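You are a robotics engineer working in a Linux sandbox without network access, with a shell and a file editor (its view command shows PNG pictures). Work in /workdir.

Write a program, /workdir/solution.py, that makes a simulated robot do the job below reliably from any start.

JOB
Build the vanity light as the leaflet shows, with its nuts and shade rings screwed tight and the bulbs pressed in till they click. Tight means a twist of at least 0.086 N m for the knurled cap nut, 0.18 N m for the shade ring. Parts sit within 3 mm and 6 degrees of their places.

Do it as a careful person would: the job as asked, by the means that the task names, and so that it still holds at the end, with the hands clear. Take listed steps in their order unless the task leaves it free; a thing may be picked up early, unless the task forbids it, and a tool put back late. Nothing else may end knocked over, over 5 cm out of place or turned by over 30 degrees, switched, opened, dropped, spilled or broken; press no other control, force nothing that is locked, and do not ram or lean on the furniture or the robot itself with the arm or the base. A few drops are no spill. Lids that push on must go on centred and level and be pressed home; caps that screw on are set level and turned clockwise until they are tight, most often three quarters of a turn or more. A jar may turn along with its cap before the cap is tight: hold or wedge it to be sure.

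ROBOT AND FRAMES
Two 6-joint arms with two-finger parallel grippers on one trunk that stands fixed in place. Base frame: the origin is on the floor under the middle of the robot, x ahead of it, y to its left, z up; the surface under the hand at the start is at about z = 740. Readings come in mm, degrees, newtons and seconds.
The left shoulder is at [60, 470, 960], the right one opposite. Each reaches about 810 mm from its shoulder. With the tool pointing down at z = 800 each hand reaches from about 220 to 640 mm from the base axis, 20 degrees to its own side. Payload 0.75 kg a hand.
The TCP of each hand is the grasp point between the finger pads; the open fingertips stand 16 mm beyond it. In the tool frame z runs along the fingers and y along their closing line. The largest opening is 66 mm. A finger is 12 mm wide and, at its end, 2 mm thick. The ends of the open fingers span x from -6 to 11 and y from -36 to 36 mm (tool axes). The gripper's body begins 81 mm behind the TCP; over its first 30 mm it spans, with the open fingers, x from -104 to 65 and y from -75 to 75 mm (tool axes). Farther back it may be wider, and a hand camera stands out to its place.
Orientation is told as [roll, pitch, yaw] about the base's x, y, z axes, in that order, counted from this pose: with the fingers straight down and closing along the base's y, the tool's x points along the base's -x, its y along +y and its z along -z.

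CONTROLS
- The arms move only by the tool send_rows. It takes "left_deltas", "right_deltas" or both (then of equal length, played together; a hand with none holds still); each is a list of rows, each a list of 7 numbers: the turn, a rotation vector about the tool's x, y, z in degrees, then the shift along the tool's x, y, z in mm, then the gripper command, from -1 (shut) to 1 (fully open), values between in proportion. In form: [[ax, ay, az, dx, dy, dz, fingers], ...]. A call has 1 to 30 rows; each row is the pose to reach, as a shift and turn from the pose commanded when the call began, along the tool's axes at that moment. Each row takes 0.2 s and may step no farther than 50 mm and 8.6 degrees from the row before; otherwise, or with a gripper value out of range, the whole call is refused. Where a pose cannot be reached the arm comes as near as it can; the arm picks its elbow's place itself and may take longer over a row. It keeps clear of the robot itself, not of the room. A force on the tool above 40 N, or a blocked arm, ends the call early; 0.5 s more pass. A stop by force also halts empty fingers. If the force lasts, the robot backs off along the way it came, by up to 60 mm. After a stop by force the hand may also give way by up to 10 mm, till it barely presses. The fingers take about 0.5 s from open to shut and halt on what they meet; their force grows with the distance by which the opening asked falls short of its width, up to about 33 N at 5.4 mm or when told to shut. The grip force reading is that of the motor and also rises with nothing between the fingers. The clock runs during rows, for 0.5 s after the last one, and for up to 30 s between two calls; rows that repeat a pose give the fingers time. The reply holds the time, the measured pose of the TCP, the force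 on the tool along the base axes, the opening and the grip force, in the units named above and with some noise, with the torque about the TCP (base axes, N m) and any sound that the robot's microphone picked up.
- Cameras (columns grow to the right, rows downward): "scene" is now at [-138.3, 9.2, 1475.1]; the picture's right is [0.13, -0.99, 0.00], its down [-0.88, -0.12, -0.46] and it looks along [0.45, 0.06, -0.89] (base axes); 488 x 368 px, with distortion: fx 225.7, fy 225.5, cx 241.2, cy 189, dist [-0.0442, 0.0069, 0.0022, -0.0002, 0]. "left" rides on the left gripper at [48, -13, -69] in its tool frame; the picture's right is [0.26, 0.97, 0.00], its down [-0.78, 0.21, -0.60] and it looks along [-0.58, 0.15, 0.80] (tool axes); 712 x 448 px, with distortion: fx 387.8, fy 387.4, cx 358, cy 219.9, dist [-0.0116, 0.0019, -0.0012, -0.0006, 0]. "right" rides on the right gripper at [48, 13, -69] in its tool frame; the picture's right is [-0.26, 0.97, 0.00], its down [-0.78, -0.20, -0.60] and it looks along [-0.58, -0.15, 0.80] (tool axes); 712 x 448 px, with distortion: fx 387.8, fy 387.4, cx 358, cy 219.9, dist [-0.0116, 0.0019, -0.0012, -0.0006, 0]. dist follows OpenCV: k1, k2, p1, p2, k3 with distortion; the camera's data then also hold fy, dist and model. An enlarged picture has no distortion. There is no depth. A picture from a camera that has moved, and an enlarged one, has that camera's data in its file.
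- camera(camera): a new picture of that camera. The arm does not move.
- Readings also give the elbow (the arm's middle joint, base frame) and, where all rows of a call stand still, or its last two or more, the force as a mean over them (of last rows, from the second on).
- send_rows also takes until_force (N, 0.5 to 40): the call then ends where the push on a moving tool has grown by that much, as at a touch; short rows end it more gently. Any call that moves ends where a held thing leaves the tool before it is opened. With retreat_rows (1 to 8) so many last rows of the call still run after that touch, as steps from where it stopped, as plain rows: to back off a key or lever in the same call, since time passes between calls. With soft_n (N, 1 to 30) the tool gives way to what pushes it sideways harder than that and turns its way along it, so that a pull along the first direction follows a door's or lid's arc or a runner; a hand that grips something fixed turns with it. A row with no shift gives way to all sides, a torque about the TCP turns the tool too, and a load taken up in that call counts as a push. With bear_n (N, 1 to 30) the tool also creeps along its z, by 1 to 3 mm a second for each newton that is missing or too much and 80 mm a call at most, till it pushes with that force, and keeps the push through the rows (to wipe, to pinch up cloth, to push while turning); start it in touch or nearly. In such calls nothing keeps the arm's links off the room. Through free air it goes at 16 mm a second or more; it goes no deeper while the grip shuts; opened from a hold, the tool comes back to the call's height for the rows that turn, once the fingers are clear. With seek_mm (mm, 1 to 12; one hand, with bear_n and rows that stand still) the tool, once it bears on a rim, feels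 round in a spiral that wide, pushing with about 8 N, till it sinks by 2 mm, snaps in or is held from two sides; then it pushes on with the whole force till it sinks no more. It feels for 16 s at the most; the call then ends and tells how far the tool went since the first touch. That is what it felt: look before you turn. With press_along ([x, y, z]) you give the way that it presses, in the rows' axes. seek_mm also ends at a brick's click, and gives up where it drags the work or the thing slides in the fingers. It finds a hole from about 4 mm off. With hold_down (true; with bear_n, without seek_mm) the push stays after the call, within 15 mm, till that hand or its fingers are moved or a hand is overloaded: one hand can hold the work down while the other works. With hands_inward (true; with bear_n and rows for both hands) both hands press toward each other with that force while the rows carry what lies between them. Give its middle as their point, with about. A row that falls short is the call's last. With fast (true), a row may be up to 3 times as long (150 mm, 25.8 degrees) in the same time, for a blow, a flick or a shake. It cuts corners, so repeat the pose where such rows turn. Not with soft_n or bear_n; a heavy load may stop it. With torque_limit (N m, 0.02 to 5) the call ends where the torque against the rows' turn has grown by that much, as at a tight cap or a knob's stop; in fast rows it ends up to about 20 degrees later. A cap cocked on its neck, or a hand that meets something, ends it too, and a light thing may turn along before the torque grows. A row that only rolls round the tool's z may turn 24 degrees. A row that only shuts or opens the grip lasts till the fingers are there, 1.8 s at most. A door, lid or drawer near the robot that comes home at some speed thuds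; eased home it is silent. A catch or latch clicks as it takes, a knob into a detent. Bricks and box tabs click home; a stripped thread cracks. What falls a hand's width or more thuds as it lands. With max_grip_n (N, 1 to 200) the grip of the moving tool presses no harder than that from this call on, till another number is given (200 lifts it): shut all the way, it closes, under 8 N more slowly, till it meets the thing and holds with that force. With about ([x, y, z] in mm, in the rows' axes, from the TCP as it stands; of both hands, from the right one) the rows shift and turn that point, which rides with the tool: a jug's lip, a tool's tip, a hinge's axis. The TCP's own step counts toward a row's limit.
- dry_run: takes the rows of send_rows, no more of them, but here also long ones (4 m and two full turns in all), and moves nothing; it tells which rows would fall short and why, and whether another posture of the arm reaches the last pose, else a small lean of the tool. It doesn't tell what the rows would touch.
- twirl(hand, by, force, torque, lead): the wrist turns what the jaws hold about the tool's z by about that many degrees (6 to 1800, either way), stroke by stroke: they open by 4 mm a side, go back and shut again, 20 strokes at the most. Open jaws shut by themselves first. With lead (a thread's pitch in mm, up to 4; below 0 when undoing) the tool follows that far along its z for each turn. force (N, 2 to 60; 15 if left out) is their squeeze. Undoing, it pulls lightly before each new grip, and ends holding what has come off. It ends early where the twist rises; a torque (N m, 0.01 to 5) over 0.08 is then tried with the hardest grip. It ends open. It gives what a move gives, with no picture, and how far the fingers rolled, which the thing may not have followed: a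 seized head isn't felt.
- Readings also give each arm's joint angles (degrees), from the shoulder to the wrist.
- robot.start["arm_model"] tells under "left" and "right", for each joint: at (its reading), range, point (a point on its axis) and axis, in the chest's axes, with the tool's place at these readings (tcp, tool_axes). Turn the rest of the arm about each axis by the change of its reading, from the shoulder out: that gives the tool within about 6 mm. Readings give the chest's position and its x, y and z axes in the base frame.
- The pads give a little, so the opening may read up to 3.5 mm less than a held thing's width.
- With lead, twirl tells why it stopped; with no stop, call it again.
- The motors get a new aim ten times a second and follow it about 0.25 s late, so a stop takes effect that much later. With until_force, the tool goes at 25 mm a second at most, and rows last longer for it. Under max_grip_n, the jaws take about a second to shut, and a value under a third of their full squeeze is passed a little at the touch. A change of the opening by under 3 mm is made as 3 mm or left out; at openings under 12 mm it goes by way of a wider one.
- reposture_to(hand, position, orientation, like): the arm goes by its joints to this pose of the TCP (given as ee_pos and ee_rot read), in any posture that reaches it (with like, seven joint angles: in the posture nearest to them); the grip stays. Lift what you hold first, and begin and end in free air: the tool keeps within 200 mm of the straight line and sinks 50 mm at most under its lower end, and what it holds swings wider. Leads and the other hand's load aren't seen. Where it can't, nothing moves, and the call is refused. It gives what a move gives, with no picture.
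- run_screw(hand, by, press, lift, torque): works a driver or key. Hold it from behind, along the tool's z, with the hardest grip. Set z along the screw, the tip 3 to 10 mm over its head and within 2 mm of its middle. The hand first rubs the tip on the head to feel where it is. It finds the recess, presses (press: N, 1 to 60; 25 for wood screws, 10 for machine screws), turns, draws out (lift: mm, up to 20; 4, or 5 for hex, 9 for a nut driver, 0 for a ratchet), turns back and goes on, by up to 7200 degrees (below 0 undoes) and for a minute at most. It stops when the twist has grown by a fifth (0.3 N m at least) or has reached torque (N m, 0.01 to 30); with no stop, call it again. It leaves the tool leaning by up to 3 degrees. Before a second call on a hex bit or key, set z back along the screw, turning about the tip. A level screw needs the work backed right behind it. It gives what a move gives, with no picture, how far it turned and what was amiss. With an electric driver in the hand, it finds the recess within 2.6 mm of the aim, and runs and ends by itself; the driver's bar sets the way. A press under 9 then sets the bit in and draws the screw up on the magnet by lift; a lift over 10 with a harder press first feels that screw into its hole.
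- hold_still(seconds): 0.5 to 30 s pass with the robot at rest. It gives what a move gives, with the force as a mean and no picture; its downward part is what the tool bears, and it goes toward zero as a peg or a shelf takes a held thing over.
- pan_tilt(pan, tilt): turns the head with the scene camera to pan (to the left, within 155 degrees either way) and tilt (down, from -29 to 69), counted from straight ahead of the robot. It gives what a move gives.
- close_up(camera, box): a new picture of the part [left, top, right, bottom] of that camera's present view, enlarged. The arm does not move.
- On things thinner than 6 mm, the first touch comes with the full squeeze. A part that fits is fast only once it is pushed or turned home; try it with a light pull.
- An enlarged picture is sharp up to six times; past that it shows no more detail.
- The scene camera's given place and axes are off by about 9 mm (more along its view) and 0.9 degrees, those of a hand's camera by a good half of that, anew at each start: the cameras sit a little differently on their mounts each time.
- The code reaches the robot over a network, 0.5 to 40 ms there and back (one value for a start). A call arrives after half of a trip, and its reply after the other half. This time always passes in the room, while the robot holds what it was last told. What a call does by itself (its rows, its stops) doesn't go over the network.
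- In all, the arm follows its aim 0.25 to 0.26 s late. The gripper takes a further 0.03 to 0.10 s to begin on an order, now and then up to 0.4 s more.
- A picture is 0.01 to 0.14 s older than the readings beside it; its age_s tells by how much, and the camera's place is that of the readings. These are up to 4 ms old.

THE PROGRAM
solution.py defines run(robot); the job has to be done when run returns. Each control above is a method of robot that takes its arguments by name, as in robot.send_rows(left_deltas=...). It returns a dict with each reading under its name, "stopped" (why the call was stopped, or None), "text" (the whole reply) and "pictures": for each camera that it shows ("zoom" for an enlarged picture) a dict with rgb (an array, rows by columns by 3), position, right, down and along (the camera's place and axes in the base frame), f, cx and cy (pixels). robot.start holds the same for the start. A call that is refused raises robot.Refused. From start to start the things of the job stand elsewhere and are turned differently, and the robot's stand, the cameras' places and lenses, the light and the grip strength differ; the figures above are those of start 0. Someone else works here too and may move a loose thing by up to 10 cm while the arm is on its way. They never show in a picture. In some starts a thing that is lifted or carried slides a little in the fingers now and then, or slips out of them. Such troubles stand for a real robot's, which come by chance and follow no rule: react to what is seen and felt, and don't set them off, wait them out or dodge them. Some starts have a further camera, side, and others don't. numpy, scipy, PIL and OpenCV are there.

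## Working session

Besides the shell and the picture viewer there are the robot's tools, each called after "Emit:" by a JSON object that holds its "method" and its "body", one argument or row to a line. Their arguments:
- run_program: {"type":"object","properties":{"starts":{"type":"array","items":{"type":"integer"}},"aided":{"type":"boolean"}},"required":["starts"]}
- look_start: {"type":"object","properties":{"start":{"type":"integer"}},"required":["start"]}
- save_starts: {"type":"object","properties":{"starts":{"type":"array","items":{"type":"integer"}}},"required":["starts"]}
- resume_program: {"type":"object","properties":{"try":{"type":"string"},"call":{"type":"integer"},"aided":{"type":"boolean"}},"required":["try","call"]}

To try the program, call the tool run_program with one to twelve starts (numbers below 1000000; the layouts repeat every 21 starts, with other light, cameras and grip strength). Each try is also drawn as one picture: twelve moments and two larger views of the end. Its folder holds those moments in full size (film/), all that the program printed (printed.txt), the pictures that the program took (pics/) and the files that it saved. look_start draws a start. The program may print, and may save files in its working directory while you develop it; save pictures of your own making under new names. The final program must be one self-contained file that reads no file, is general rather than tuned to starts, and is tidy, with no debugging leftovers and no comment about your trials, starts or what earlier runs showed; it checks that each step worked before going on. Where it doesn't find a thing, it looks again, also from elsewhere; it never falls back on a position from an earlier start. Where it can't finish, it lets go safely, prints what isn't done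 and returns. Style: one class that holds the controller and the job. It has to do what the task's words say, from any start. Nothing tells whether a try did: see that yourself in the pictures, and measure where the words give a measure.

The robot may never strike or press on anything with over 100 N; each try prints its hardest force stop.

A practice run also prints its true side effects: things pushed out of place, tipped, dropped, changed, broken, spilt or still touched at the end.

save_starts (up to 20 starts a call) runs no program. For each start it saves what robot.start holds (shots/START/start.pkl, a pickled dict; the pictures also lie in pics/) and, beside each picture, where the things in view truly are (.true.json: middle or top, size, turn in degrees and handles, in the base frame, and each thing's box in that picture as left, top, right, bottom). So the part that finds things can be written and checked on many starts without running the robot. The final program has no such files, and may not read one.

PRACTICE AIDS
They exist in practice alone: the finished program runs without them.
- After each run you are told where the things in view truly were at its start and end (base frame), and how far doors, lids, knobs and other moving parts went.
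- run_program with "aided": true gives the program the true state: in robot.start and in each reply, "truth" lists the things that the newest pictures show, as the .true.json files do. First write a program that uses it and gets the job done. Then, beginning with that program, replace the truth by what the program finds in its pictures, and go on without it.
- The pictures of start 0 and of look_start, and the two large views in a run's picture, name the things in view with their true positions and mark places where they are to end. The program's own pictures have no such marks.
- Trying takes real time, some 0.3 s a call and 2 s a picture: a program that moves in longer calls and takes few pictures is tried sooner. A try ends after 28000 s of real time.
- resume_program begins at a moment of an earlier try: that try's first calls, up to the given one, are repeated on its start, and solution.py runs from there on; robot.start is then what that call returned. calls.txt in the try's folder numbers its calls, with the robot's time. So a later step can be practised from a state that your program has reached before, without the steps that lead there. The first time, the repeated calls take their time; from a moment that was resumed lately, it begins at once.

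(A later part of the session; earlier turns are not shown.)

Emit:
{"method": "run_program", "body": {
  "starts": [168,171,172,174,176,177,181,182,184,185,186,187],
  "aided": true
}}

```text
start 168: the program ran to its end; ended at 905 s after 625 calls; force stops 0; side effects: none; picture: runs/030_start168/film.png
truly, at the start (base frame, mm): lamp cover bar middle [327.0, 150.0, 760.0], turned -90.0 degrees; socket cup middle [367.0, -339.0, 755.0], turned -167.0 degrees; shade gasket middle [573.0, 355.0, 759.0], turned 90.0 degrees; frosted dish shade middle [327.0, 523.0, 766.0], turned 80.0 degrees; socket cup middle [335.0, -161.0, 758.0], turned -98.0 degrees; shade gasket middle [573.0, 275.0, 759.0], turned 90.0 degrees; frosted dish shade middle [558.0, 509.0, 766.0], turned 7.0 degrees; socket cup middle [420.0, -140.0, 758.0], turned 90.0 degrees; shade gasket middle [573.0, 195.0, 759.0], turned 90.0 degrees; frosted dish shade middle [609.0, -197.0, 766.0], turned -52.0 degrees; knurled cap nut middle [420.0, -220.0, 759.0], turned 90.0 degrees; shade ring middle [581.0, 116.0, 759.0], turned -70.0 degrees; push-in bulb middle [528.0, 709.0, 759.0], turned 59.0 degrees; shade ring middle [560.0, 13.0, 759.0], turned -124.0 degrees; push-in bulb middle [408.0, 699.0, 759.0], turned 35.0 degrees; shade ring middle [611.0, -69.0, 759.0], turned -179.0 degrees
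truly, at the end (base frame, mm): lamp cover bar middle [440.0, 151.0, 776.0], turned -90.0 degrees; socket cup middle [441.0, 12.0, 796.0], turned -14.0 degrees; shade gasket middle [440.0, 151.0, 807.0], turned 41.0 degrees; frosted dish shade middle [439.0, 291.0, 826.0], turned -60.0 degrees; shade gasket middle [440.0, 291.0, 807.0], turned 79.0 degrees; frosted dish shade middle [440.0, 151.0, 826.0], turned -36.0 degrees; socket cup middle [440.0, 151.0, 796.0], turned 122.0 degrees; shade gasket middle [441.0, 11.0, 807.0], turned 99.0 degrees; frosted dish shade middle [442.0, 12.0, 826.0], turned -23.0 degrees; shade ring middle [440.0, 151.0, 823.0], turned 111.0 degrees; push-in bulb middle [440.0, 11.0, 854.0], turned 171.0 degrees; shade ring middle [439.0, 291.0, 823.0], turned 16.0 degrees; push-in bulb middle [440.0, 151.0, 854.0], turned 131.0 degrees; shade ring middle [440.0, 11.0, 823.0], turned 159.0 degrees; push-in bulb middle [439.0, 291.0, 854.0], turned 142.0 degrees; blue t-shirt middle [633.0, -456.0, 772.0], its own corners (two of the hem, then the upper outer ends) [[554.0, -460.0, 741.0], [626.0, -452.0, 741.0], [682.0, -554.0, 741.0], [578.0, -379.0, 741.0]], the middle of its top edge [717.0, -479.0, 745.0], 21% lying open
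The vanity light is built.

start 171: the program ran to its end; ended at 904 s after 644 calls; force stops 0; side effects: none; picture: runs/030_start171/film.png
truly, at the start (base frame, mm): lamp cover bar middle [355.0, 103.0, 760.0], turned -93.0 degrees; socket cup middle [351.0, -173.0, 758.0], turned 36.0 degrees; shade gasket middle [623.0, 305.0, 759.0], turned 90.0 degrees; frosted dish shade middle [420.0, 425.0, 766.0], turned 90.0 degrees; socket cup middle [344.0, -296.0, 758.0], turned -10.0 degrees; shade gasket middle [623.0, 225.0, 759.0], turned 90.0 degrees; frosted dish shade middle [579.0, 440.0, 766.0], turned -15.0 degrees; socket cup middle [470.0, -190.0, 758.0], turned 90.0 degrees; shade gasket middle [623.0, 145.0, 759.0], turned 90.0 degrees; frosted dish shade middle [595.0, -235.0, 766.0], turned 90.0 degrees; knurled cap nut middle [486.0, -249.0, 759.0], turned -134.0 degrees; knurled cap nut middle [412.0, -239.0, 759.0], turned 126.0 degrees; shade ring middle [586.0, -131.0, 759.0], turned 116.0 degrees; push-in bulb middle [447.0, 618.0, 759.0], turned -52.0 degrees; shade ring middle [673.0, -129.0, 759.0], turned -139.0 degrees; push-in bulb middle [634.0, 559.0, 768.0], turned 95.0 degrees
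truly, at the end (base frame, mm): lamp cover bar middle [492.0, 100.0, 776.0], turned -90.0 degrees; socket cup middle [491.0, 101.0, 796.0], turned 27.0 degrees; shade gasket middle [490.0, 240.0, 807.0], turned 81.0 degrees; frosted dish shade middle [490.0, 102.0, 826.0], turned -59.0 degrees; socket cup middle [490.0, 241.0, 796.0], turned -110.0 degrees; shade gasket middle [490.0, 100.0, 807.0], turned 151.0 degrees; frosted dish shade middle [490.0, 241.0, 826.0], turned -49.0 degrees; socket cup middle [491.0, -39.0, 796.0], turned 61.0 degrees; shade gasket middle [491.0, -39.0, 807.0], turned 152.0 degrees; frosted dish shade middle [493.0, -39.0, 826.0], turned 91.0 degrees; shade ring middle [490.0, 241.0, 823.0], turned 78.0 degrees; push-in bulb middle [490.0, 101.0, 854.0], turned 159.0 degrees; shade ring middle [490.0, 101.0, 823.0], turned -160.0 degrees; push-in bulb middle [491.0, -39.0, 854.0], turned 101.0 degrees; shade ring middle [491.0, -39.0, 823.0], turned -143.0 degrees; push-in bulb middle [490.0, 241.0, 854.0], turned -157.0 degrees
The vanity light is built.

start 172: the program ran to its end; ended at 962 s after 672 calls; force stops 0; side effects: none; picture: runs/030_start172/film.png
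truly, at the start (base frame, mm): lamp cover bar middle [327.0, 150.0, 760.0], turned -90.0 degrees; socket cup middle [366.0, -294.0, 758.0], turned -3.0 degrees; shade gasket middle [573.0, 355.0, 759.0], turned 90.0 degrees; frosted dish shade middle [356.0, 506.0, 766.0], turned 120.0 degrees; socket cup middle [294.0, -162.0, 758.0], turned 128.0 degrees; shade gasket middle [573.0, 275.0, 759.0], turned 90.0 degrees; frosted dish shade middle [540.0, 475.0, 766.0], turned 90.0 degrees; socket cup middle [420.0, -140.0, 758.0], turned 90.0 degrees; shade gasket middle [573.0, 195.0, 759.0], turned 90.0 degrees; frosted dish shade middle [602.0, -231.0, 766.0], turned -146.0 degrees; knurled cap nut middle [479.0, -206.0, 759.0], turned 109.0 degrees; knurled cap nut middle [637.0, -57.0, 749.0], turned -93.0 degrees; shade ring middle [536.0, 102.0, 759.0], turned -172.0 degrees; push-in bulb middle [416.0, 660.0, 759.0], turned 141.0 degrees; shade ring middle [570.0, 16.0, 759.0], turned 49.0 degrees; push-in bulb middle [549.0, 719.0, 759.0], turned 152.0 degrees
truly, at the end (base frame, mm): lamp cover bar middle [439.0, 153.0, 776.0], turned -90.0 degrees; frosted dish shade middle [441.0, 151.0, 826.0], turned -37.0 degrees; frosted dish shade middle [441.0, 290.0, 826.0], turned 63.0 degrees; shade gasket middle [439.0, 12.0, 807.0], turned 59.0 degrees; frosted dish shade middle [439.0, 11.0, 826.0], turned -134.0 degrees; knurled cap nut middle [440.0, 82.0, 796.0], turned 28.0 degrees; knurled cap nut middle [440.0, 222.0, 796.0], turned 172.0 degrees; shade ring middle [440.0, 292.0, 823.0], turned -91.0 degrees; push-in bulb middle [440.0, 12.0, 854.0], turned 152.0 degrees; shade ring middle [440.0, 152.0, 823.0], turned 129.0 degrees; push-in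 bulb middle [440.0, 152.0, 854.0], turned -160.0 degrees; shade ring middle [440.0, 12.0, 823.0], turned 164.0 degrees; push-in bulb middle [440.0, 292.0, 854.0], turned -69.0 degrees; blue t-shirt middle [633.0, -456.0, 772.0], its own corners (two of the hem, then the upper outer ends) [[554.0, -460.0, 741.0], [626.0, -452.0, 741.0], [682.0, -554.0, 741.0], [578.0, -379.0, 741.0]], the middle of its top edge [717.0, -479.0, 745.0], 21% lying open; lamp backplate middle [440.0, 152.0, 789.0], turned -90.0 degrees; lamp parts board middle [455.0, 150.0, 751.0], turned -90.0 degrees
The vanity light is built.

start 174: the program ran to its end; ended at 1123 s after 835 calls; force stops 2, the hardest at 45 N; side effects: none; picture: runs/030_start174/film.png
truly, at the start (base frame, mm): lamp cover bar middle [377.0, 200.0, 760.0], turned -90.0 degrees; socket cup middle [321.0, -96.0, 755.0], turned 14.0 degrees; shade gasket middle [623.0, 405.0, 759.0], turned 90.0 degrees; frosted dish shade middle [362.0, 670.0, 766.0], turned -92.0 degrees; socket cup middle [366.0, -192.0, 758.0], turned 62.0 degrees; shade gasket middle [623.0, 325.0, 759.0], turned 90.0 degrees; frosted dish shade middle [646.0, 535.0, 766.0], turned -116.0 degrees; socket cup middle [470.0, -90.0, 758.0], turned 90.0 degrees; shade gasket middle [623.0, 245.0, 759.0], turned 90.0 degrees; frosted dish shade middle [619.0, -150.0, 766.0], turned -155.0 degrees; knurled cap nut middle [494.0, -150.0, 759.0], turned -32.0 degrees; shade ring middle [606.0, 150.0, 759.0], turned 79.0 degrees; push-in bulb middle [652.0, 668.0, 767.0], turned 106.0 degrees; shade ring middle [673.0, 71.0, 759.0], turned 57.0 degrees; push-in bulb middle [517.0, 725.0, 759.0], turned 25.0 degrees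; shade ring middle [596.0, 33.0, 759.0], turned -154.0 degrees
truly, at the end (base frame, mm): lamp cover bar middle [484.0, 202.0, 776.0], turned -90.0 degrees; socket cup middle [485.0, 62.0, 796.0], turned 75.0 degrees; shade gasket middle [483.0, 61.0, 807.0], turned -34.0 degrees; frosted dish shade middle [485.0, 202.0, 826.0], turned -163.0 degrees; shade gasket middle [484.0, 202.0, 807.0], turned 106.0 degrees; frosted dish shade middle [484.0, 342.0, 826.0], turned -139.0 degrees; socket cup middle [484.0, 201.0, 796.0], turned 131.0 degrees; shade gasket middle [483.0, 342.0, 807.0], turned -48.0 degrees; frosted dish shade middle [485.0, 61.0, 826.0], turned -161.0 degrees; knurled cap nut middle [484.0, 131.0, 796.0], turned -15.0 degrees; knurled cap nut middle [483.0, 271.0, 796.0], turned -136.0 degrees; shade ring middle [483.0, 341.0, 823.0], turned -84.0 degrees; push-in bulb middle [484.0, 201.0, 854.0], turned -144.0 degrees; shade ring middle [484.0, 201.0, 823.0], turned -139.0 degrees; push-in bulb middle [484.0, 61.0, 854.0], turned 81.0 degrees; shade ring middle [484.0, 61.0, 823.0], turned 73.0 degrees
The vanity light is built.

start 176: the program ran to its end; ended at 947 s after 655 calls; force stops 0; side effects: none; picture: runs/030_start176/film.png
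truly, at the start (base frame, mm): lamp cover bar middle [327.0, 150.0, 760.0], turned -90.0 degrees; socket cup middle [323.0, -367.0, 749.0], turned -35.0 degrees; shade gasket middle [573.0, 355.0, 759.0], turned 90.0 degrees; frosted dish shade middle [370.0, 475.0, 766.0], turned 90.0 degrees; socket cup middle [315.0, -255.0, 758.0], turned 156.0 degrees; shade gasket middle [573.0, 275.0, 759.0], turned 90.0 degrees; frosted dish shade middle [540.0, 475.0, 766.0], turned 90.0 degrees; socket cup middle [420.0, -140.0, 758.0], turned 90.0 degrees; shade gasket middle [573.0, 195.0, 759.0], turned 90.0 degrees; frosted dish shade middle [612.0, -242.0, 766.0], turned 147.0 degrees; knurled cap nut middle [456.0, -191.0, 759.0], turned 139.0 degrees; knurled cap nut middle [382.0, -272.0, 759.0], turned 21.0 degrees; shade ring middle [685.0, -105.0, 750.0], turned -152.0 degrees; push-in bulb middle [531.0, 663.0, 759.0], turned -13.0 degrees; shade ring middle [606.0, 34.0, 759.0], turned -116.0 degrees; push-in bulb middle [693.0, 506.0, 759.0], turned -124.0 degrees
truly, at the end (base frame, mm): lamp cover bar middle [439.0, 152.0, 776.0], turned -90.0 degrees; shade gasket middle [441.0, 152.0, 807.0], turned 52.0 degrees; frosted dish shade middle [441.0, 290.0, 826.0], turned -38.0 degrees; socket cup middle [441.0, 151.0, 796.0], turned -159.0 degrees; shade gasket middle [441.0, 11.0, 807.0], turned -30.0 degrees; frosted dish shade middle [441.0, 151.0, 826.0], turned 45.0 degrees; socket cup middle [441.0, 11.0, 796.0], turned 52.0 degrees; shade gasket middle [439.0, 291.0, 807.0], turned 81.0 degrees; frosted dish shade middle [440.0, 12.0, 826.0], turned 158.0 degrees; knurled cap nut middle [440.0, 221.0, 796.0], turned -179.0 degrees; shade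 ring middle [440.0, 291.0, 823.0], turned 171.0 degrees; push-in bulb middle [440.0, 291.0, 854.0], turned -25.0 degrees; shade ring middle [441.0, 11.0, 823.0], turned -149.0 degrees; push-in bulb middle [440.0, 151.0, 854.0], turned -166.0 degrees; shade ring middle [440.0, 151.0, 823.0], turned -156.0 degrees; push-in bulb middle [441.0, 11.0, 854.0], turned 133.0 degrees
The vanity light is built.

start 177: the program ran to its end; ended at 954 s after 671 calls; force stops 0; side effects: none; picture: runs/030_start177/film.png
truly, at the start (base frame, mm): lamp cover bar middle [377.0, 200.0, 760.0], turned -90.0 degrees; socket cup middle [363.0, -67.0, 758.0], turned 157.0 degrees; shade gasket middle [623.0, 405.0, 759.0], turned 90.0 degrees; frosted dish shade middle [420.0, 525.0, 766.0], turned 90.0 degrees; socket cup middle [327.0, -166.0, 756.0], turned -136.0 degrees; shade gasket middle [623.0, 325.0, 759.0], turned 90.0 degrees; frosted dish shade middle [590.0, 525.0, 766.0], turned 90.0 degrees; socket cup middle [457.0, -166.0, 758.0], turned -103.0 degrees; shade gasket middle [623.0, 245.0, 759.0], turned 90.0 degrees; frosted dish shade middle [670.0, -115.0, 766.0], turned 166.0 degrees; knurled cap nut middle [542.0, -162.0, 759.0], turned -10.0 degrees; knurled cap nut middle [440.0, -71.0, 759.0], turned -129.0 degrees; shade ring middle [549.0, -86.0, 759.0], turned -148.0 degrees; push-in bulb middle [661.0, 695.0, 763.0], turned 36.0 degrees; shade ring middle [604.0, 150.0, 759.0], turned 3.0 degrees; push-in bulb middle [329.0, 682.0, 765.0], turned 153.0 degrees
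truly, at the end (base frame, mm): lamp cover bar middle [490.0, 202.0, 776.0], turned -90.0 degrees; socket cup middle [492.0, 61.0, 796.0], turned 179.0 degrees; shade gasket middle [491.0, 202.0, 807.0], turned 59.0 degrees; frosted dish shade middle [489.0, 340.0, 826.0], turned 167.0 degrees; socket cup middle [491.0, 201.0, 796.0], turned 179.0 degrees; shade gasket middle [490.0, 341.0, 807.0], turned 111.0 degrees; frosted dish shade middle [491.0, 200.0, 826.0], turned 57.0 degrees; socket cup middle [491.0, 341.0, 796.0], turned -50.0 degrees; shade gasket middle [492.0, 62.0, 807.0], turned 70.0 degrees; frosted dish shade middle [490.0, 61.0, 826.0], turned -176.0 degrees; knurled cap nut middle [490.0, 272.0, 796.0], turned -20.0 degrees; knurled cap nut middle [491.0, 132.0, 796.0], turned 143.0 degrees; shade ring middle [491.0, 62.0, 823.0], turned -173.0 degrees; push-in bulb middle [491.0, 202.0, 854.0], turned 140.0 degrees; shade ring middle [490.0, 342.0, 823.0], turned 43.0 degrees; push-in bulb middle [491.0, 62.0, 854.0], turned 129.0 degrees
The vanity light is built.

start 181: the program ran to its end; ended at 917 s after 641 calls; force stops 0; side effects: none; picture: runs/030_start181/film.png
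truly, at the start (base frame, mm): lamp cover bar middle [327.0, 250.0, 760.0], turned -90.0 degrees; socket cup middle [366.0, -201.0, 758.0], turned -97.0 degrees; shade gasket middle [573.0, 455.0, 759.0], turned 90.0 degrees; frosted dish shade middle [382.0, 572.0, 766.0], turned -21.0 degrees; socket cup middle [277.0, -122.0, 756.0], turned -145.0 degrees; shade gasket middle [573.0, 375.0, 759.0], turned 90.0 degrees; frosted dish shade middle [540.0, 575.0, 766.0], turned 90.0 degrees; socket cup middle [395.0, -50.0, 758.0], turned 101.0 degrees; shade gasket middle [573.0, 295.0, 759.0], turned 90.0 degrees; frosted dish shade middle [595.0, -125.0, 766.0], turned -165.0 degrees; knurled cap nut middle [470.0, -101.0, 759.0], turned 80.0 degrees; knurled cap nut middle [305.0, -213.0, 759.0], turned -139.0 degrees; shade ring middle [573.0, 205.0, 759.0], turned 90.0 degrees; push-in bulb middle [328.0, 715.0, 771.0], turned -18.0 degrees; shade ring middle [636.0, 117.0, 756.0], turned -80.0 degrees; push-in bulb middle [594.0, 676.0, 768.0], turned -98.0 degrees
truly, at the end (base frame, mm): lamp cover bar middle [438.0, 252.0, 776.0], turned -91.0 degrees; socket cup middle [437.0, 251.0, 796.0], turned -51.0 degrees; shade gasket middle [435.0, 112.0, 807.0], turned 42.0 degrees; frosted dish shade middle [438.0, 252.0, 826.0], turned -173.0 degrees; socket cup middle [439.0, 391.0, 796.0], turned 143.0 degrees; shade gasket middle [437.0, 252.0, 807.0], turned 62.0 degrees; frosted dish shade middle [436.0, 111.0, 826.0], turned 42.0 degrees; socket cup middle [436.0, 111.0, 796.0], turned 139.0 degrees; shade gasket middle [438.0, 391.0, 807.0], turned 88.0 degrees; frosted dish shade middle [439.0, 393.0, 826.0], turned -35.0 degrees; knurled cap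 nut middle [436.0, 182.0, 796.0], turned 105.0 degrees; shade ring middle [438.0, 392.0, 823.0], turned 128.0 degrees; push-in bulb middle [438.0, 392.0, 854.0], turned -74.0 degrees; shade ring middle [435.0, 112.0, 823.0], turned -32.0 degrees; push-in bulb middle [435.0, 112.0, 854.0], turned -118.0 degrees; shade ring middle [437.0, 252.0, 823.0], turned -10.0 degrees
The vanity light is built.

start 182: the program ran to its end; ended at 960 s after 721 calls; force stops 3, the hardest at 51 N; side effects: none; picture: runs/030_start182/film.png
truly, at the start (base frame, mm): lamp cover bar middle [336.0, 241.0, 760.0], turned -86.0 degrees; socket cup middle [291.0, -24.0, 758.0], turned 50.0 degrees; shade gasket middle [573.0, 455.0, 759.0], turned 90.0 degrees; frosted dish shade middle [574.0, 754.0, 762.0], turned -81.0 degrees; socket cup middle [370.0, -177.0, 758.0], turned -170.0 degrees; shade gasket middle [573.0, 375.0, 759.0], turned 90.0 degrees; frosted dish shade middle [510.0, 598.0, 766.0], turned 84.0 degrees; socket cup middle [406.0, -36.0, 758.0], turned -20.0 degrees; shade gasket middle [573.0, 295.0, 759.0], turned 90.0 degrees; frosted dish shade middle [597.0, -81.0, 766.0], turned -79.0 degrees; knurled cap nut middle [486.0, -74.0, 759.0], turned -100.0 degrees; knurled cap nut middle [316.0, -196.0, 759.0], turned 5.0 degrees; shade ring middle [612.0, 225.0, 759.0], turned 141.0 degrees; push-in bulb middle [320.0, 734.0, 763.0], turned 100.0 degrees; shade ring middle [564.0, 154.0, 759.0], turned 179.0 degrees; push-in bulb middle [453.0, 771.0, 759.0], turned 25.0 degrees
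truly, at the end (base frame, mm): lamp cover bar middle [439.0, 252.0, 776.0], turned -89.0 degrees; socket cup middle [439.0, 251.0, 796.0], turned 93.0 degrees; frosted dish shade middle [440.0, 112.0, 826.0], turned -129.0 degrees; frosted dish shade middle [440.0, 249.0, 826.0], turned 91.0 degrees; frosted dish shade middle [440.0, 390.0, 826.0], turned -121.0 degrees; knurled cap nut middle [439.0, 181.0, 796.0], turned -72.0 degrees; shade ring middle [439.0, 111.0, 823.0], turned 50.0 degrees; push-in bulb middle [438.0, 391.0, 854.0], turned -54.0 degrees; shade ring middle [438.0, 391.0, 823.0], turned -23.0 degrees; push-in bulb middle [439.0, 251.0, 854.0], turned -16.0 degrees; shade ring middle [439.0, 251.0, 823.0], turned 142.0 degrees; push-in bulb middle [439.0, 111.0, 854.0], turned 89.0 degrees; lamp backplate middle [439.0, 251.0, 789.0], turned -90.0 degrees; lamp parts board middle [455.0, 250.0, 751.0], turned -90.0 degrees; blue t-shirt middle [633.0, -355.0, 772.0], its own corners (two of the hem, then the upper outer ends) [[554.0, -360.0, 741.0], [626.0, -352.0, 741.0], [683.0, -454.0, 741.0], [578.0, -279.0, 741.0]], the middle of its top edge [717.0, -378.0, 745.0], 21% lying open
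The vanity light is built.

start 184: the program ran to its end; ended at 732 s after 576 calls; force stops 11, the hardest at 47 N; side effects: none; picture: runs/030_start184/film.png
truly, at the start (base frame, mm): lamp cover bar middle [327.0, 50.0, 760.0], turned -90.0 degrees; socket cup middle [366.0, -366.0, 758.0], turned 85.0 degrees; shade gasket middle [573.0, 255.0, 759.0], turned 90.0 degrees; frosted dish shade middle [370.0, 375.0, 766.0], turned 90.0 degrees; socket cup middle [477.0, -418.0, 758.0], turned 171.0 degrees; shade gasket middle [573.0, 175.0, 759.0], turned 90.0 degrees; frosted dish shade middle [540.0, 375.0, 766.0], turned 90.0 degrees; socket cup middle [473.0, -318.0, 758.0], turned -15.0 degrees; shade gasket middle [573.0, 95.0, 759.0], turned 90.0 degrees; frosted dish shade middle [623.0, -266.0, 766.0], turned -72.0 degrees; knurled cap nut middle [411.0, -297.0, 759.0], turned 167.0 degrees; knurled cap nut middle [546.0, -375.0, 759.0], turned -144.0 degrees; shade ring middle [712.0, 323.0, 750.0], turned 19.0 degrees; push-in bulb middle [341.0, 572.0, 759.0], turned 33.0 degrees; shade ring middle [594.0, -47.0, 759.0], turned 27.0 degrees; push-in bulb middle [414.0, 562.0, 759.0], turned -161.0 degrees
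truly, at the end (base frame, mm): lamp cover bar middle [440.0, 46.0, 776.0], turned -90.0 degrees; socket cup middle [438.0, 187.0, 796.0], turned 144.0 degrees; shade gasket middle [438.0, -93.0, 807.0], turned 70.0 degrees; frosted dish shade middle [371.0, 374.0, 766.0], turned 90.0 degrees; socket cup middle [439.0, 46.0, 796.0], turned 101.0 degrees; shade gasket middle [583.0, 182.0, 761.0], turned 102.0 degrees; frosted dish shade middle [541.0, 374.0, 766.0], turned 90.0 degrees; shade gasket middle [341.0, 123.0, 751.0], turned -85.0 degrees; frosted dish shade middle [624.0, -267.0, 766.0], turned -72.0 degrees; shade ring middle [712.0, 323.0, 750.0], turned 19.0 degrees; push-in bulb middle [341.0, 572.0, 759.0], turned 33.0 degrees; shade ring middle [595.0, -48.0, 759.0], turned 27.0 degrees; push-in bulb middle [414.0, 562.0, 759.0], turned -161.0 degrees; shade ring middle [574.0, -156.0, 759.0], turned 90.0 degrees; push-in bulb middle [572.0, 528.0, 764.0], turned 24.0 degrees; blue t-shirt middle [633.0, -556.0, 772.0], its own corners (two of the hem, then the upper outer ends) [[554.0, -560.0, 741.0], [626.0, -552.0, 741.0], [682.0, -654.0, 741.0], [578.0, -479.0, 741.0]], the middle of its top edge [717.0, -579.0, 745.0], 21% lying open
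Stopped: a move was cut short: stopped in row 5 (left hand): the force on the tool passed its limit at 46 N (the readings are from after the stop); the commanded pose is now the measured one.
Not done: gasket, gasket, shade, shade, shade, ring, ring, ring, bulb, bulb, bulb.

start 185: the program ran to its end; ended at 779 s after 578 calls; force stops 6, the hardest at 55 N; side effects: none; picture: runs/030_start185/film.png
truly, at the start (base frame, mm): lamp cover bar middle [327.0, 200.0, 760.0], turned -90.0 degrees; socket cup middle [299.0, -124.0, 758.0], turned 13.0 degrees; shade gasket middle [573.0, 405.0, 759.0], turned 90.0 degrees; frosted dish shade middle [336.0, 518.0, 766.0], turned -83.0 degrees; socket cup middle [308.0, -219.0, 758.0], turned 96.0 degrees; shade gasket middle [573.0, 325.0, 759.0], turned 90.0 degrees; frosted dish shade middle [516.0, 541.0, 766.0], turned -180.0 degrees; socket cup middle [420.0, -90.0, 758.0], turned 90.0 degrees; shade gasket middle [573.0, 245.0, 759.0], turned 90.0 degrees; frosted dish shade middle [557.0, -208.0, 766.0], turned -8.0 degrees; knurled cap nut middle [421.0, -144.0, 759.0], turned -129.0 degrees; knurled cap nut middle [523.0, -10.0, 759.0], turned -83.0 degrees; shade ring middle [575.0, 72.0, 759.0], turned 90.0 degrees; push-in bulb middle [282.0, 608.0, 764.0], turned -82.0 degrees; shade ring middle [502.0, -64.0, 759.0], turned 86.0 degrees; push-in bulb middle [405.0, 726.0, 759.0], turned 35.0 degrees
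truly, at the end (base frame, mm): lamp cover bar middle [437.0, 203.0, 776.0], turned -89.0 degrees; socket cup middle [439.0, 62.0, 796.0], turned 74.0 degrees; frosted dish shade middle [336.0, 518.0, 766.0], turned -83.0 degrees; socket cup middle [438.0, 202.0, 796.0], turned -109.0 degrees; shade gasket middle [339.0, 199.0, 751.0], turned 143.0 degrees; frosted dish shade middle [516.0, 541.0, 766.0], turned -180.0 degrees; socket cup middle [436.0, 342.0, 796.0], turned -69.0 degrees; frosted dish shade middle [557.0, -208.0, 766.0], turned -8.0 degrees; knurled cap nut middle [438.0, 132.0, 796.0], turned -22.0 degrees; knurled cap nut middle [437.0, 272.0, 796.0], turned -48.0 degrees; shade ring middle [575.0, 72.0, 759.0], turned 90.0 degrees; push-in bulb middle [282.0, 607.0, 764.0], turned -80.0 degrees; shade ring middle [502.0, -64.0, 759.0], turned 86.0 degrees; push-in bulb middle [405.0, 726.0, 759.0], turned 35.0 degrees; shade ring middle [584.0, -59.0, 759.0], turned -166.0 degrees; push-in bulb middle [684.0, 549.0, 759.0], turned 19.0 degrees
Stopped: the hand did not get to its place.
Not done: gasket, gasket, gasket, shade, shade, shade, ring, ring, ring, bulb, bulb, bulb.

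start 186: the program ran to its end; ended at 885 s after 622 calls; force stops 0; side effects: none; picture: runs/030_start186/film.png
truly, at the start (base frame, mm): lamp cover bar middle [332.0, 110.0, 760.0], turned -85.0 degrees; socket cup middle [313.0, -313.0, 758.0], turned 78.0 degrees; shade gasket middle [573.0, 355.0, 759.0], turned 90.0 degrees; frosted dish shade middle [370.0, 475.0, 766.0], turned 90.0 degrees; socket cup middle [291.0, -225.0, 758.0], turned -32.0 degrees; shade gasket middle [573.0, 275.0, 759.0], turned 90.0 degrees; frosted dish shade middle [540.0, 475.0, 766.0], turned 90.0 degrees; socket cup middle [396.0, -215.0, 758.0], turned 135.0 degrees; shade gasket middle [573.0, 195.0, 759.0], turned 90.0 degrees; frosted dish shade middle [588.0, -259.0, 766.0], turned -159.0 degrees; knurled cap nut middle [458.0, -208.0, 759.0], turned 109.0 degrees; knurled cap nut middle [515.0, -87.0, 759.0], turned 95.0 degrees; shade ring middle [603.0, 93.0, 759.0], turned 155.0 degrees; push-in bulb middle [659.0, 412.0, 759.0], turned -74.0 degrees; shade ring middle [531.0, 76.0, 759.0], turned 99.0 degrees; push-in bulb middle [486.0, 716.0, 759.0], turned -91.0 degrees
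truly, at the end (base frame, mm): lamp cover bar middle [441.0, 151.0, 776.0], turned -90.0 degrees; socket cup middle [443.0, 291.0, 796.0], turned 38.0 degrees; shade gasket middle [442.0, 151.0, 807.0], turned 52.0 degrees; frosted dish shade middle [442.0, 290.0, 826.0], turned -53.0 degrees; socket cup middle [441.0, 12.0, 796.0], turned -152.0 degrees; shade gasket middle [441.0, 291.0, 807.0], turned 70.0 degrees; frosted dish shade middle [442.0, 150.0, 826.0], turned -2.0 degrees; socket cup middle [441.0, 150.0, 796.0], turned 173.0 degrees; shade gasket middle [440.0, 11.0, 807.0], turned 88.0 degrees; frosted dish shade middle [442.0, 12.0, 826.0], turned -158.0 degrees; knurled cap nut middle [442.0, 221.0, 796.0], turned 151.0 degrees; knurled cap nut middle [441.0, 81.0, 796.0], turned 12.0 degrees; shade ring middle [441.0, 11.0, 823.0], turned 144.0 degrees; push-in bulb middle [441.0, 11.0, 854.0], turned 173.0 degrees; shade ring middle [441.0, 151.0, 823.0], turned -157.0 degrees; push-in bulb middle [442.0, 291.0, 854.0], turned 169.0 degrees
The vanity light is built.

start 187: the program ran to its end; ended at 914 s after 638 calls; force stops 0; side effects: none; picture: runs/030_start187/film.png
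truly, at the start (base frame, mm): lamp cover bar middle [303.0, 235.0, 760.0], turned -87.0 degrees; socket cup middle [330.0, -284.0, 755.0], turned 8.0 degrees; shade gasket middle [573.0, 405.0, 759.0], turned 90.0 degrees; frosted dish shade middle [370.0, 525.0, 766.0], turned 90.0 degrees; socket cup middle [322.0, -91.0, 758.0], turned 79.0 degrees; shade gasket middle [573.0, 325.0, 759.0], turned 90.0 degrees; frosted dish shade middle [655.0, 544.0, 762.0], turned 161.0 degrees; socket cup middle [420.0, -90.0, 758.0], turned 90.0 degrees; shade gasket middle [573.0, 245.0, 759.0], turned 90.0 degrees; frosted dish shade middle [545.0, -135.0, 766.0], turned 90.0 degrees; knurled cap nut middle [442.0, -143.0, 759.0], turned 72.0 degrees; knurled cap nut middle [657.0, -98.0, 750.0], turned -115.0 degrees; shade ring middle [545.0, 99.0, 759.0], turned 116.0 degrees; push-in bulb middle [498.0, 510.0, 768.0], turned 172.0 degrees; shade ring middle [633.0, -16.0, 757.0], turned 178.0 degrees; push-in bulb middle [520.0, 745.0, 759.0], turned 159.0 degrees
truly, at the end (base frame, mm): lamp cover bar middle [440.0, 200.0, 776.0], turned -91.0 degrees; socket cup middle [440.0, 201.0, 796.0], turned -158.0 degrees; shade gasket middle [439.0, 200.0, 807.0], turned 49.0 degrees; frosted dish shade middle [441.0, 200.0, 826.0], turned -61.0 degrees; socket cup middle [439.0, 60.0, 796.0], turned 104.0 degrees; shade gasket middle [439.0, 61.0, 807.0], turned 39.0 degrees; frosted dish shade middle [440.0, 60.0, 826.0], turned 177.0 degrees; socket cup middle [441.0, 340.0, 796.0], turned -79.0 degrees; shade gasket middle [441.0, 341.0, 807.0], turned 82.0 degrees; frosted dish shade middle [442.0, 341.0, 826.0], turned -166.0 degrees; knurled cap nut middle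 [439.0, 130.0, 796.0], turned 94.0 degrees; knurled cap nut middle [440.0, 270.0, 796.0], turned -20.0 degrees; shade ring middle [440.0, 340.0, 823.0], turned 136.0 degrees; push-in bulb middle [440.0, 200.0, 854.0], turned -108.0 degrees; shade ring middle [440.0, 200.0, 823.0], turned -79.0 degrees; push-in bulb middle [439.0, 60.0, 854.0], turned -180.0 degrees
The vanity light is built.
```

```bash
cd /workdir; for s in 174 182 184 185; do echo == $s; grep 'HITCH\|STOPPED.*force' runs/030_start$s/notes.txt | grep -v 'HITCH a move' | sed 's/HITCH the //; s/STOPPED send_rows stopped in//; s/(the readings.*//; s/the force on the tool passed its limit at//' | cut -c1-70 | tr '\n' ';'; echo; done
```

```text
== 174
[53 68.8] bar was not felt on its seat;[62 79.3]  row 16 (left hand):  44 N ;[63 80.7] bar was not felt on its seat;[74 91.8]  row 16 (left hand):  45 N ;[75 93.1] bar was not felt on its seat;[80 96.3] bar is not seen on its seat;[93 108.5] bar does not come up;[105 119.7] fingers missed the bar;[117 131.0] fingers missed the bar;[129 142.0] fingers missed the bar;[141 153.0] fingers missed the bar;[153 165.0] fingers missed the bar;[161 173.1] fingers missed the bar;[173 184.2] fingers missed the bar;[185 195.4] fingers missed the bar;[197 206.6] fingers missed the bar;[209 217.4] fingers missed the bar;[221 229.0] fingers missed the bar;[223 231.8] bar is not where it was;[523 666.8] gasket lies otherwise in the fingers;[525 668.8] gasket lies otherwise in the fingers;[527 670.7] gasket lies otherwise in the fingers;
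== 182
[54 65.1]  row 16 (left hand):  49 N ;[55 66.4] bar was not felt on its seat;[67 77.5]  row 16 (left hand):  51 N ;[68 78.8] bar was not felt on its seat;[77 88.5]  row 16 (left hand):  43 N ;[78 89.9] bar was not felt on its seat;[83 92.4] bar is not seen on its seat;[95 104.1] fingers missed the bar;[99 106.4] bar is not where it was;[338 460.4] gasket is not seen on its seat;[341 462.6] gasket is not seen on its seat;[650 876.7] bulb lies otherwise in the fingers;
== 184
[54 70.7]  row 16 (left hand):  44 N ;[55 72.0] bar was not felt on its seat;[64 82.4]  row 16 (left hand):  46 N ;[65 83.7] bar was not felt on its seat;[76 95.3] bar was not felt on its seat;[79 96.2] bar is not seen on its seat;[155 217.6] nut is not tight yet;[346 487.4] hand did not get to its place;[354 494.4] hand did not get to its place;[362 501.6] hand did not get to its place;[370 509.2] hand did not get to its place;[378 517.8] hand did not get to its place;[384 525.1]  row 1 (left hand):  40 N ;[423 570.0] gasket slipped out of the fingers;[455 600.2] gasket does not come up;[465 610.8]  row 1 (left hand):  42 N ;[467 612.8] fingers missed the gasket;[497 638.6] gasket does not come up;[505 647.8] hand did not get to its place;[531 676.3]  row 6 (left hand):  47 N ;[536 682.1]  row 5 (left hand):  44 N ;[542 688.4]  row 1 (left hand):  40 N ;[549 697.6]  row 1 (left hand):  40 N ;[557 705.5] hand did not get to its place;[563 712.6]  row 1 (left hand):  42 N ;[568 720.4]  row 5 (left hand):  45 N ;[573 728.1]  row 5 (left hand):  46 N ;
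== 185
[38 48.9] bar slipped out of the fingers;[147 212.8] nut is not tight yet;[174 248.7] nut is not tight yet;[292 430.1] cup slipped out of the fingers;[329 475.2] gasket slipped out of the fingers;[364 527.2] HITCH a gasket was not found;[391 556.9] gasket does not come up;[410 575.5] gasket slipped out of the fingers;[453 637.6] HITCH a gasket was not found;[472 667.8] gasket slipped out of the fingers;[497 695.3] hand did not get to its place;[505 702.1] hand did not get to its place;[510 707.7]  row 6 (left hand):  47 N ;[518 715.0] hand did not get to its place;[523 721.1]  row 6 (left hand):  44 N ;[528 727.9]  row 5 (left hand):  48 N ;[536 735.7] hand did not get to its place;[544 742.8] hand did not get to its place;[552 751.3] hand did not get to its place;[557 756.1]  row 6 (left hand):  52 N ;[562 762.6]  row 6 (left hand):  46 N ;[567 768.1]  row 6 (left hand):  55 N ;[575 775.4] hand did not get to its place;
```

```bash
cd /workdir; ls; wc -l src/*
```

```text
G.pkl
__pycache__
alltruth.pkl
an1.py
an10.py
an11.py
an12.py
an13.py
an14.py
an15.py
an15b.py
an16.py
an17.py
an18.py
an19.py
an2.py
an20.py
an21.py
an22.py
an23.py
an24.py
an25.py
an26.py
an3.py
an30.py
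an31.py
an32.py
an33.py
an4.py
an40.py
an41.py
an42.py
an5.py
an50.py
an51.py
an6.py
an60.py
an61.py
an7.py
an70.py
an71.py
an8.py
an9.py
build.py
ck.py
cl.py
d1.py
d2.py
d3.py
dev.py
e1.py
e9.py
ed1.py
ed2.py
ed3.py
ed4.py
ed5.py
ed6.py
ed7.py
ed8.py
exp1.py
exp2.py
exp3.py
exp4.py
exp5.py
exp6.py
exp7.py
exp8.py
far.py
ff.py
fingers.pkl
fric.pkl
fx.py
g1.py
g2.py
g3.py
g5.py
g6.py
g7.py
g8.py
gp.py
gs.py
harness.py
iv.py
iv2.py
kin.py
lf.py
lf2.py
lg.py
lib.py
m1.png
m2.png
m3.png
mk.sh
mock.py
models.py
mont.py
n1.py
n2.py
n3.py
n4.py
n5.py
n6.py
nt.sh
nuts.pkl
old
p1.py
pics
pl1.py
pl2.py
poses.pkl
poses2.pkl
pr1.py
pr2.py
pr3.py
rp.py
runs
shots
solution.py
sr.py
src
st.py
start0
sub.py
sv.py
sv2.py
sv3.py
sv4.py
sv5.py
sv6.py
sv7.py
t1.py
t2.py
t3.py
t9.py
tq.py
tr.py
truths.py
tw.py
v1.py
v2.py
v3.py
v4.py
v5.py
v6.py
v7.py
      0 src/__pycache__
    111 src/arms.py
    287 src/job.py
    156 src/look.py
    208 src/plan.py
    258 src/survey.py
    205 src/things.py
    394 src/vision.py
    468 src/work.py
   2087 totalwc: src/__pycache__: Is a directory
```

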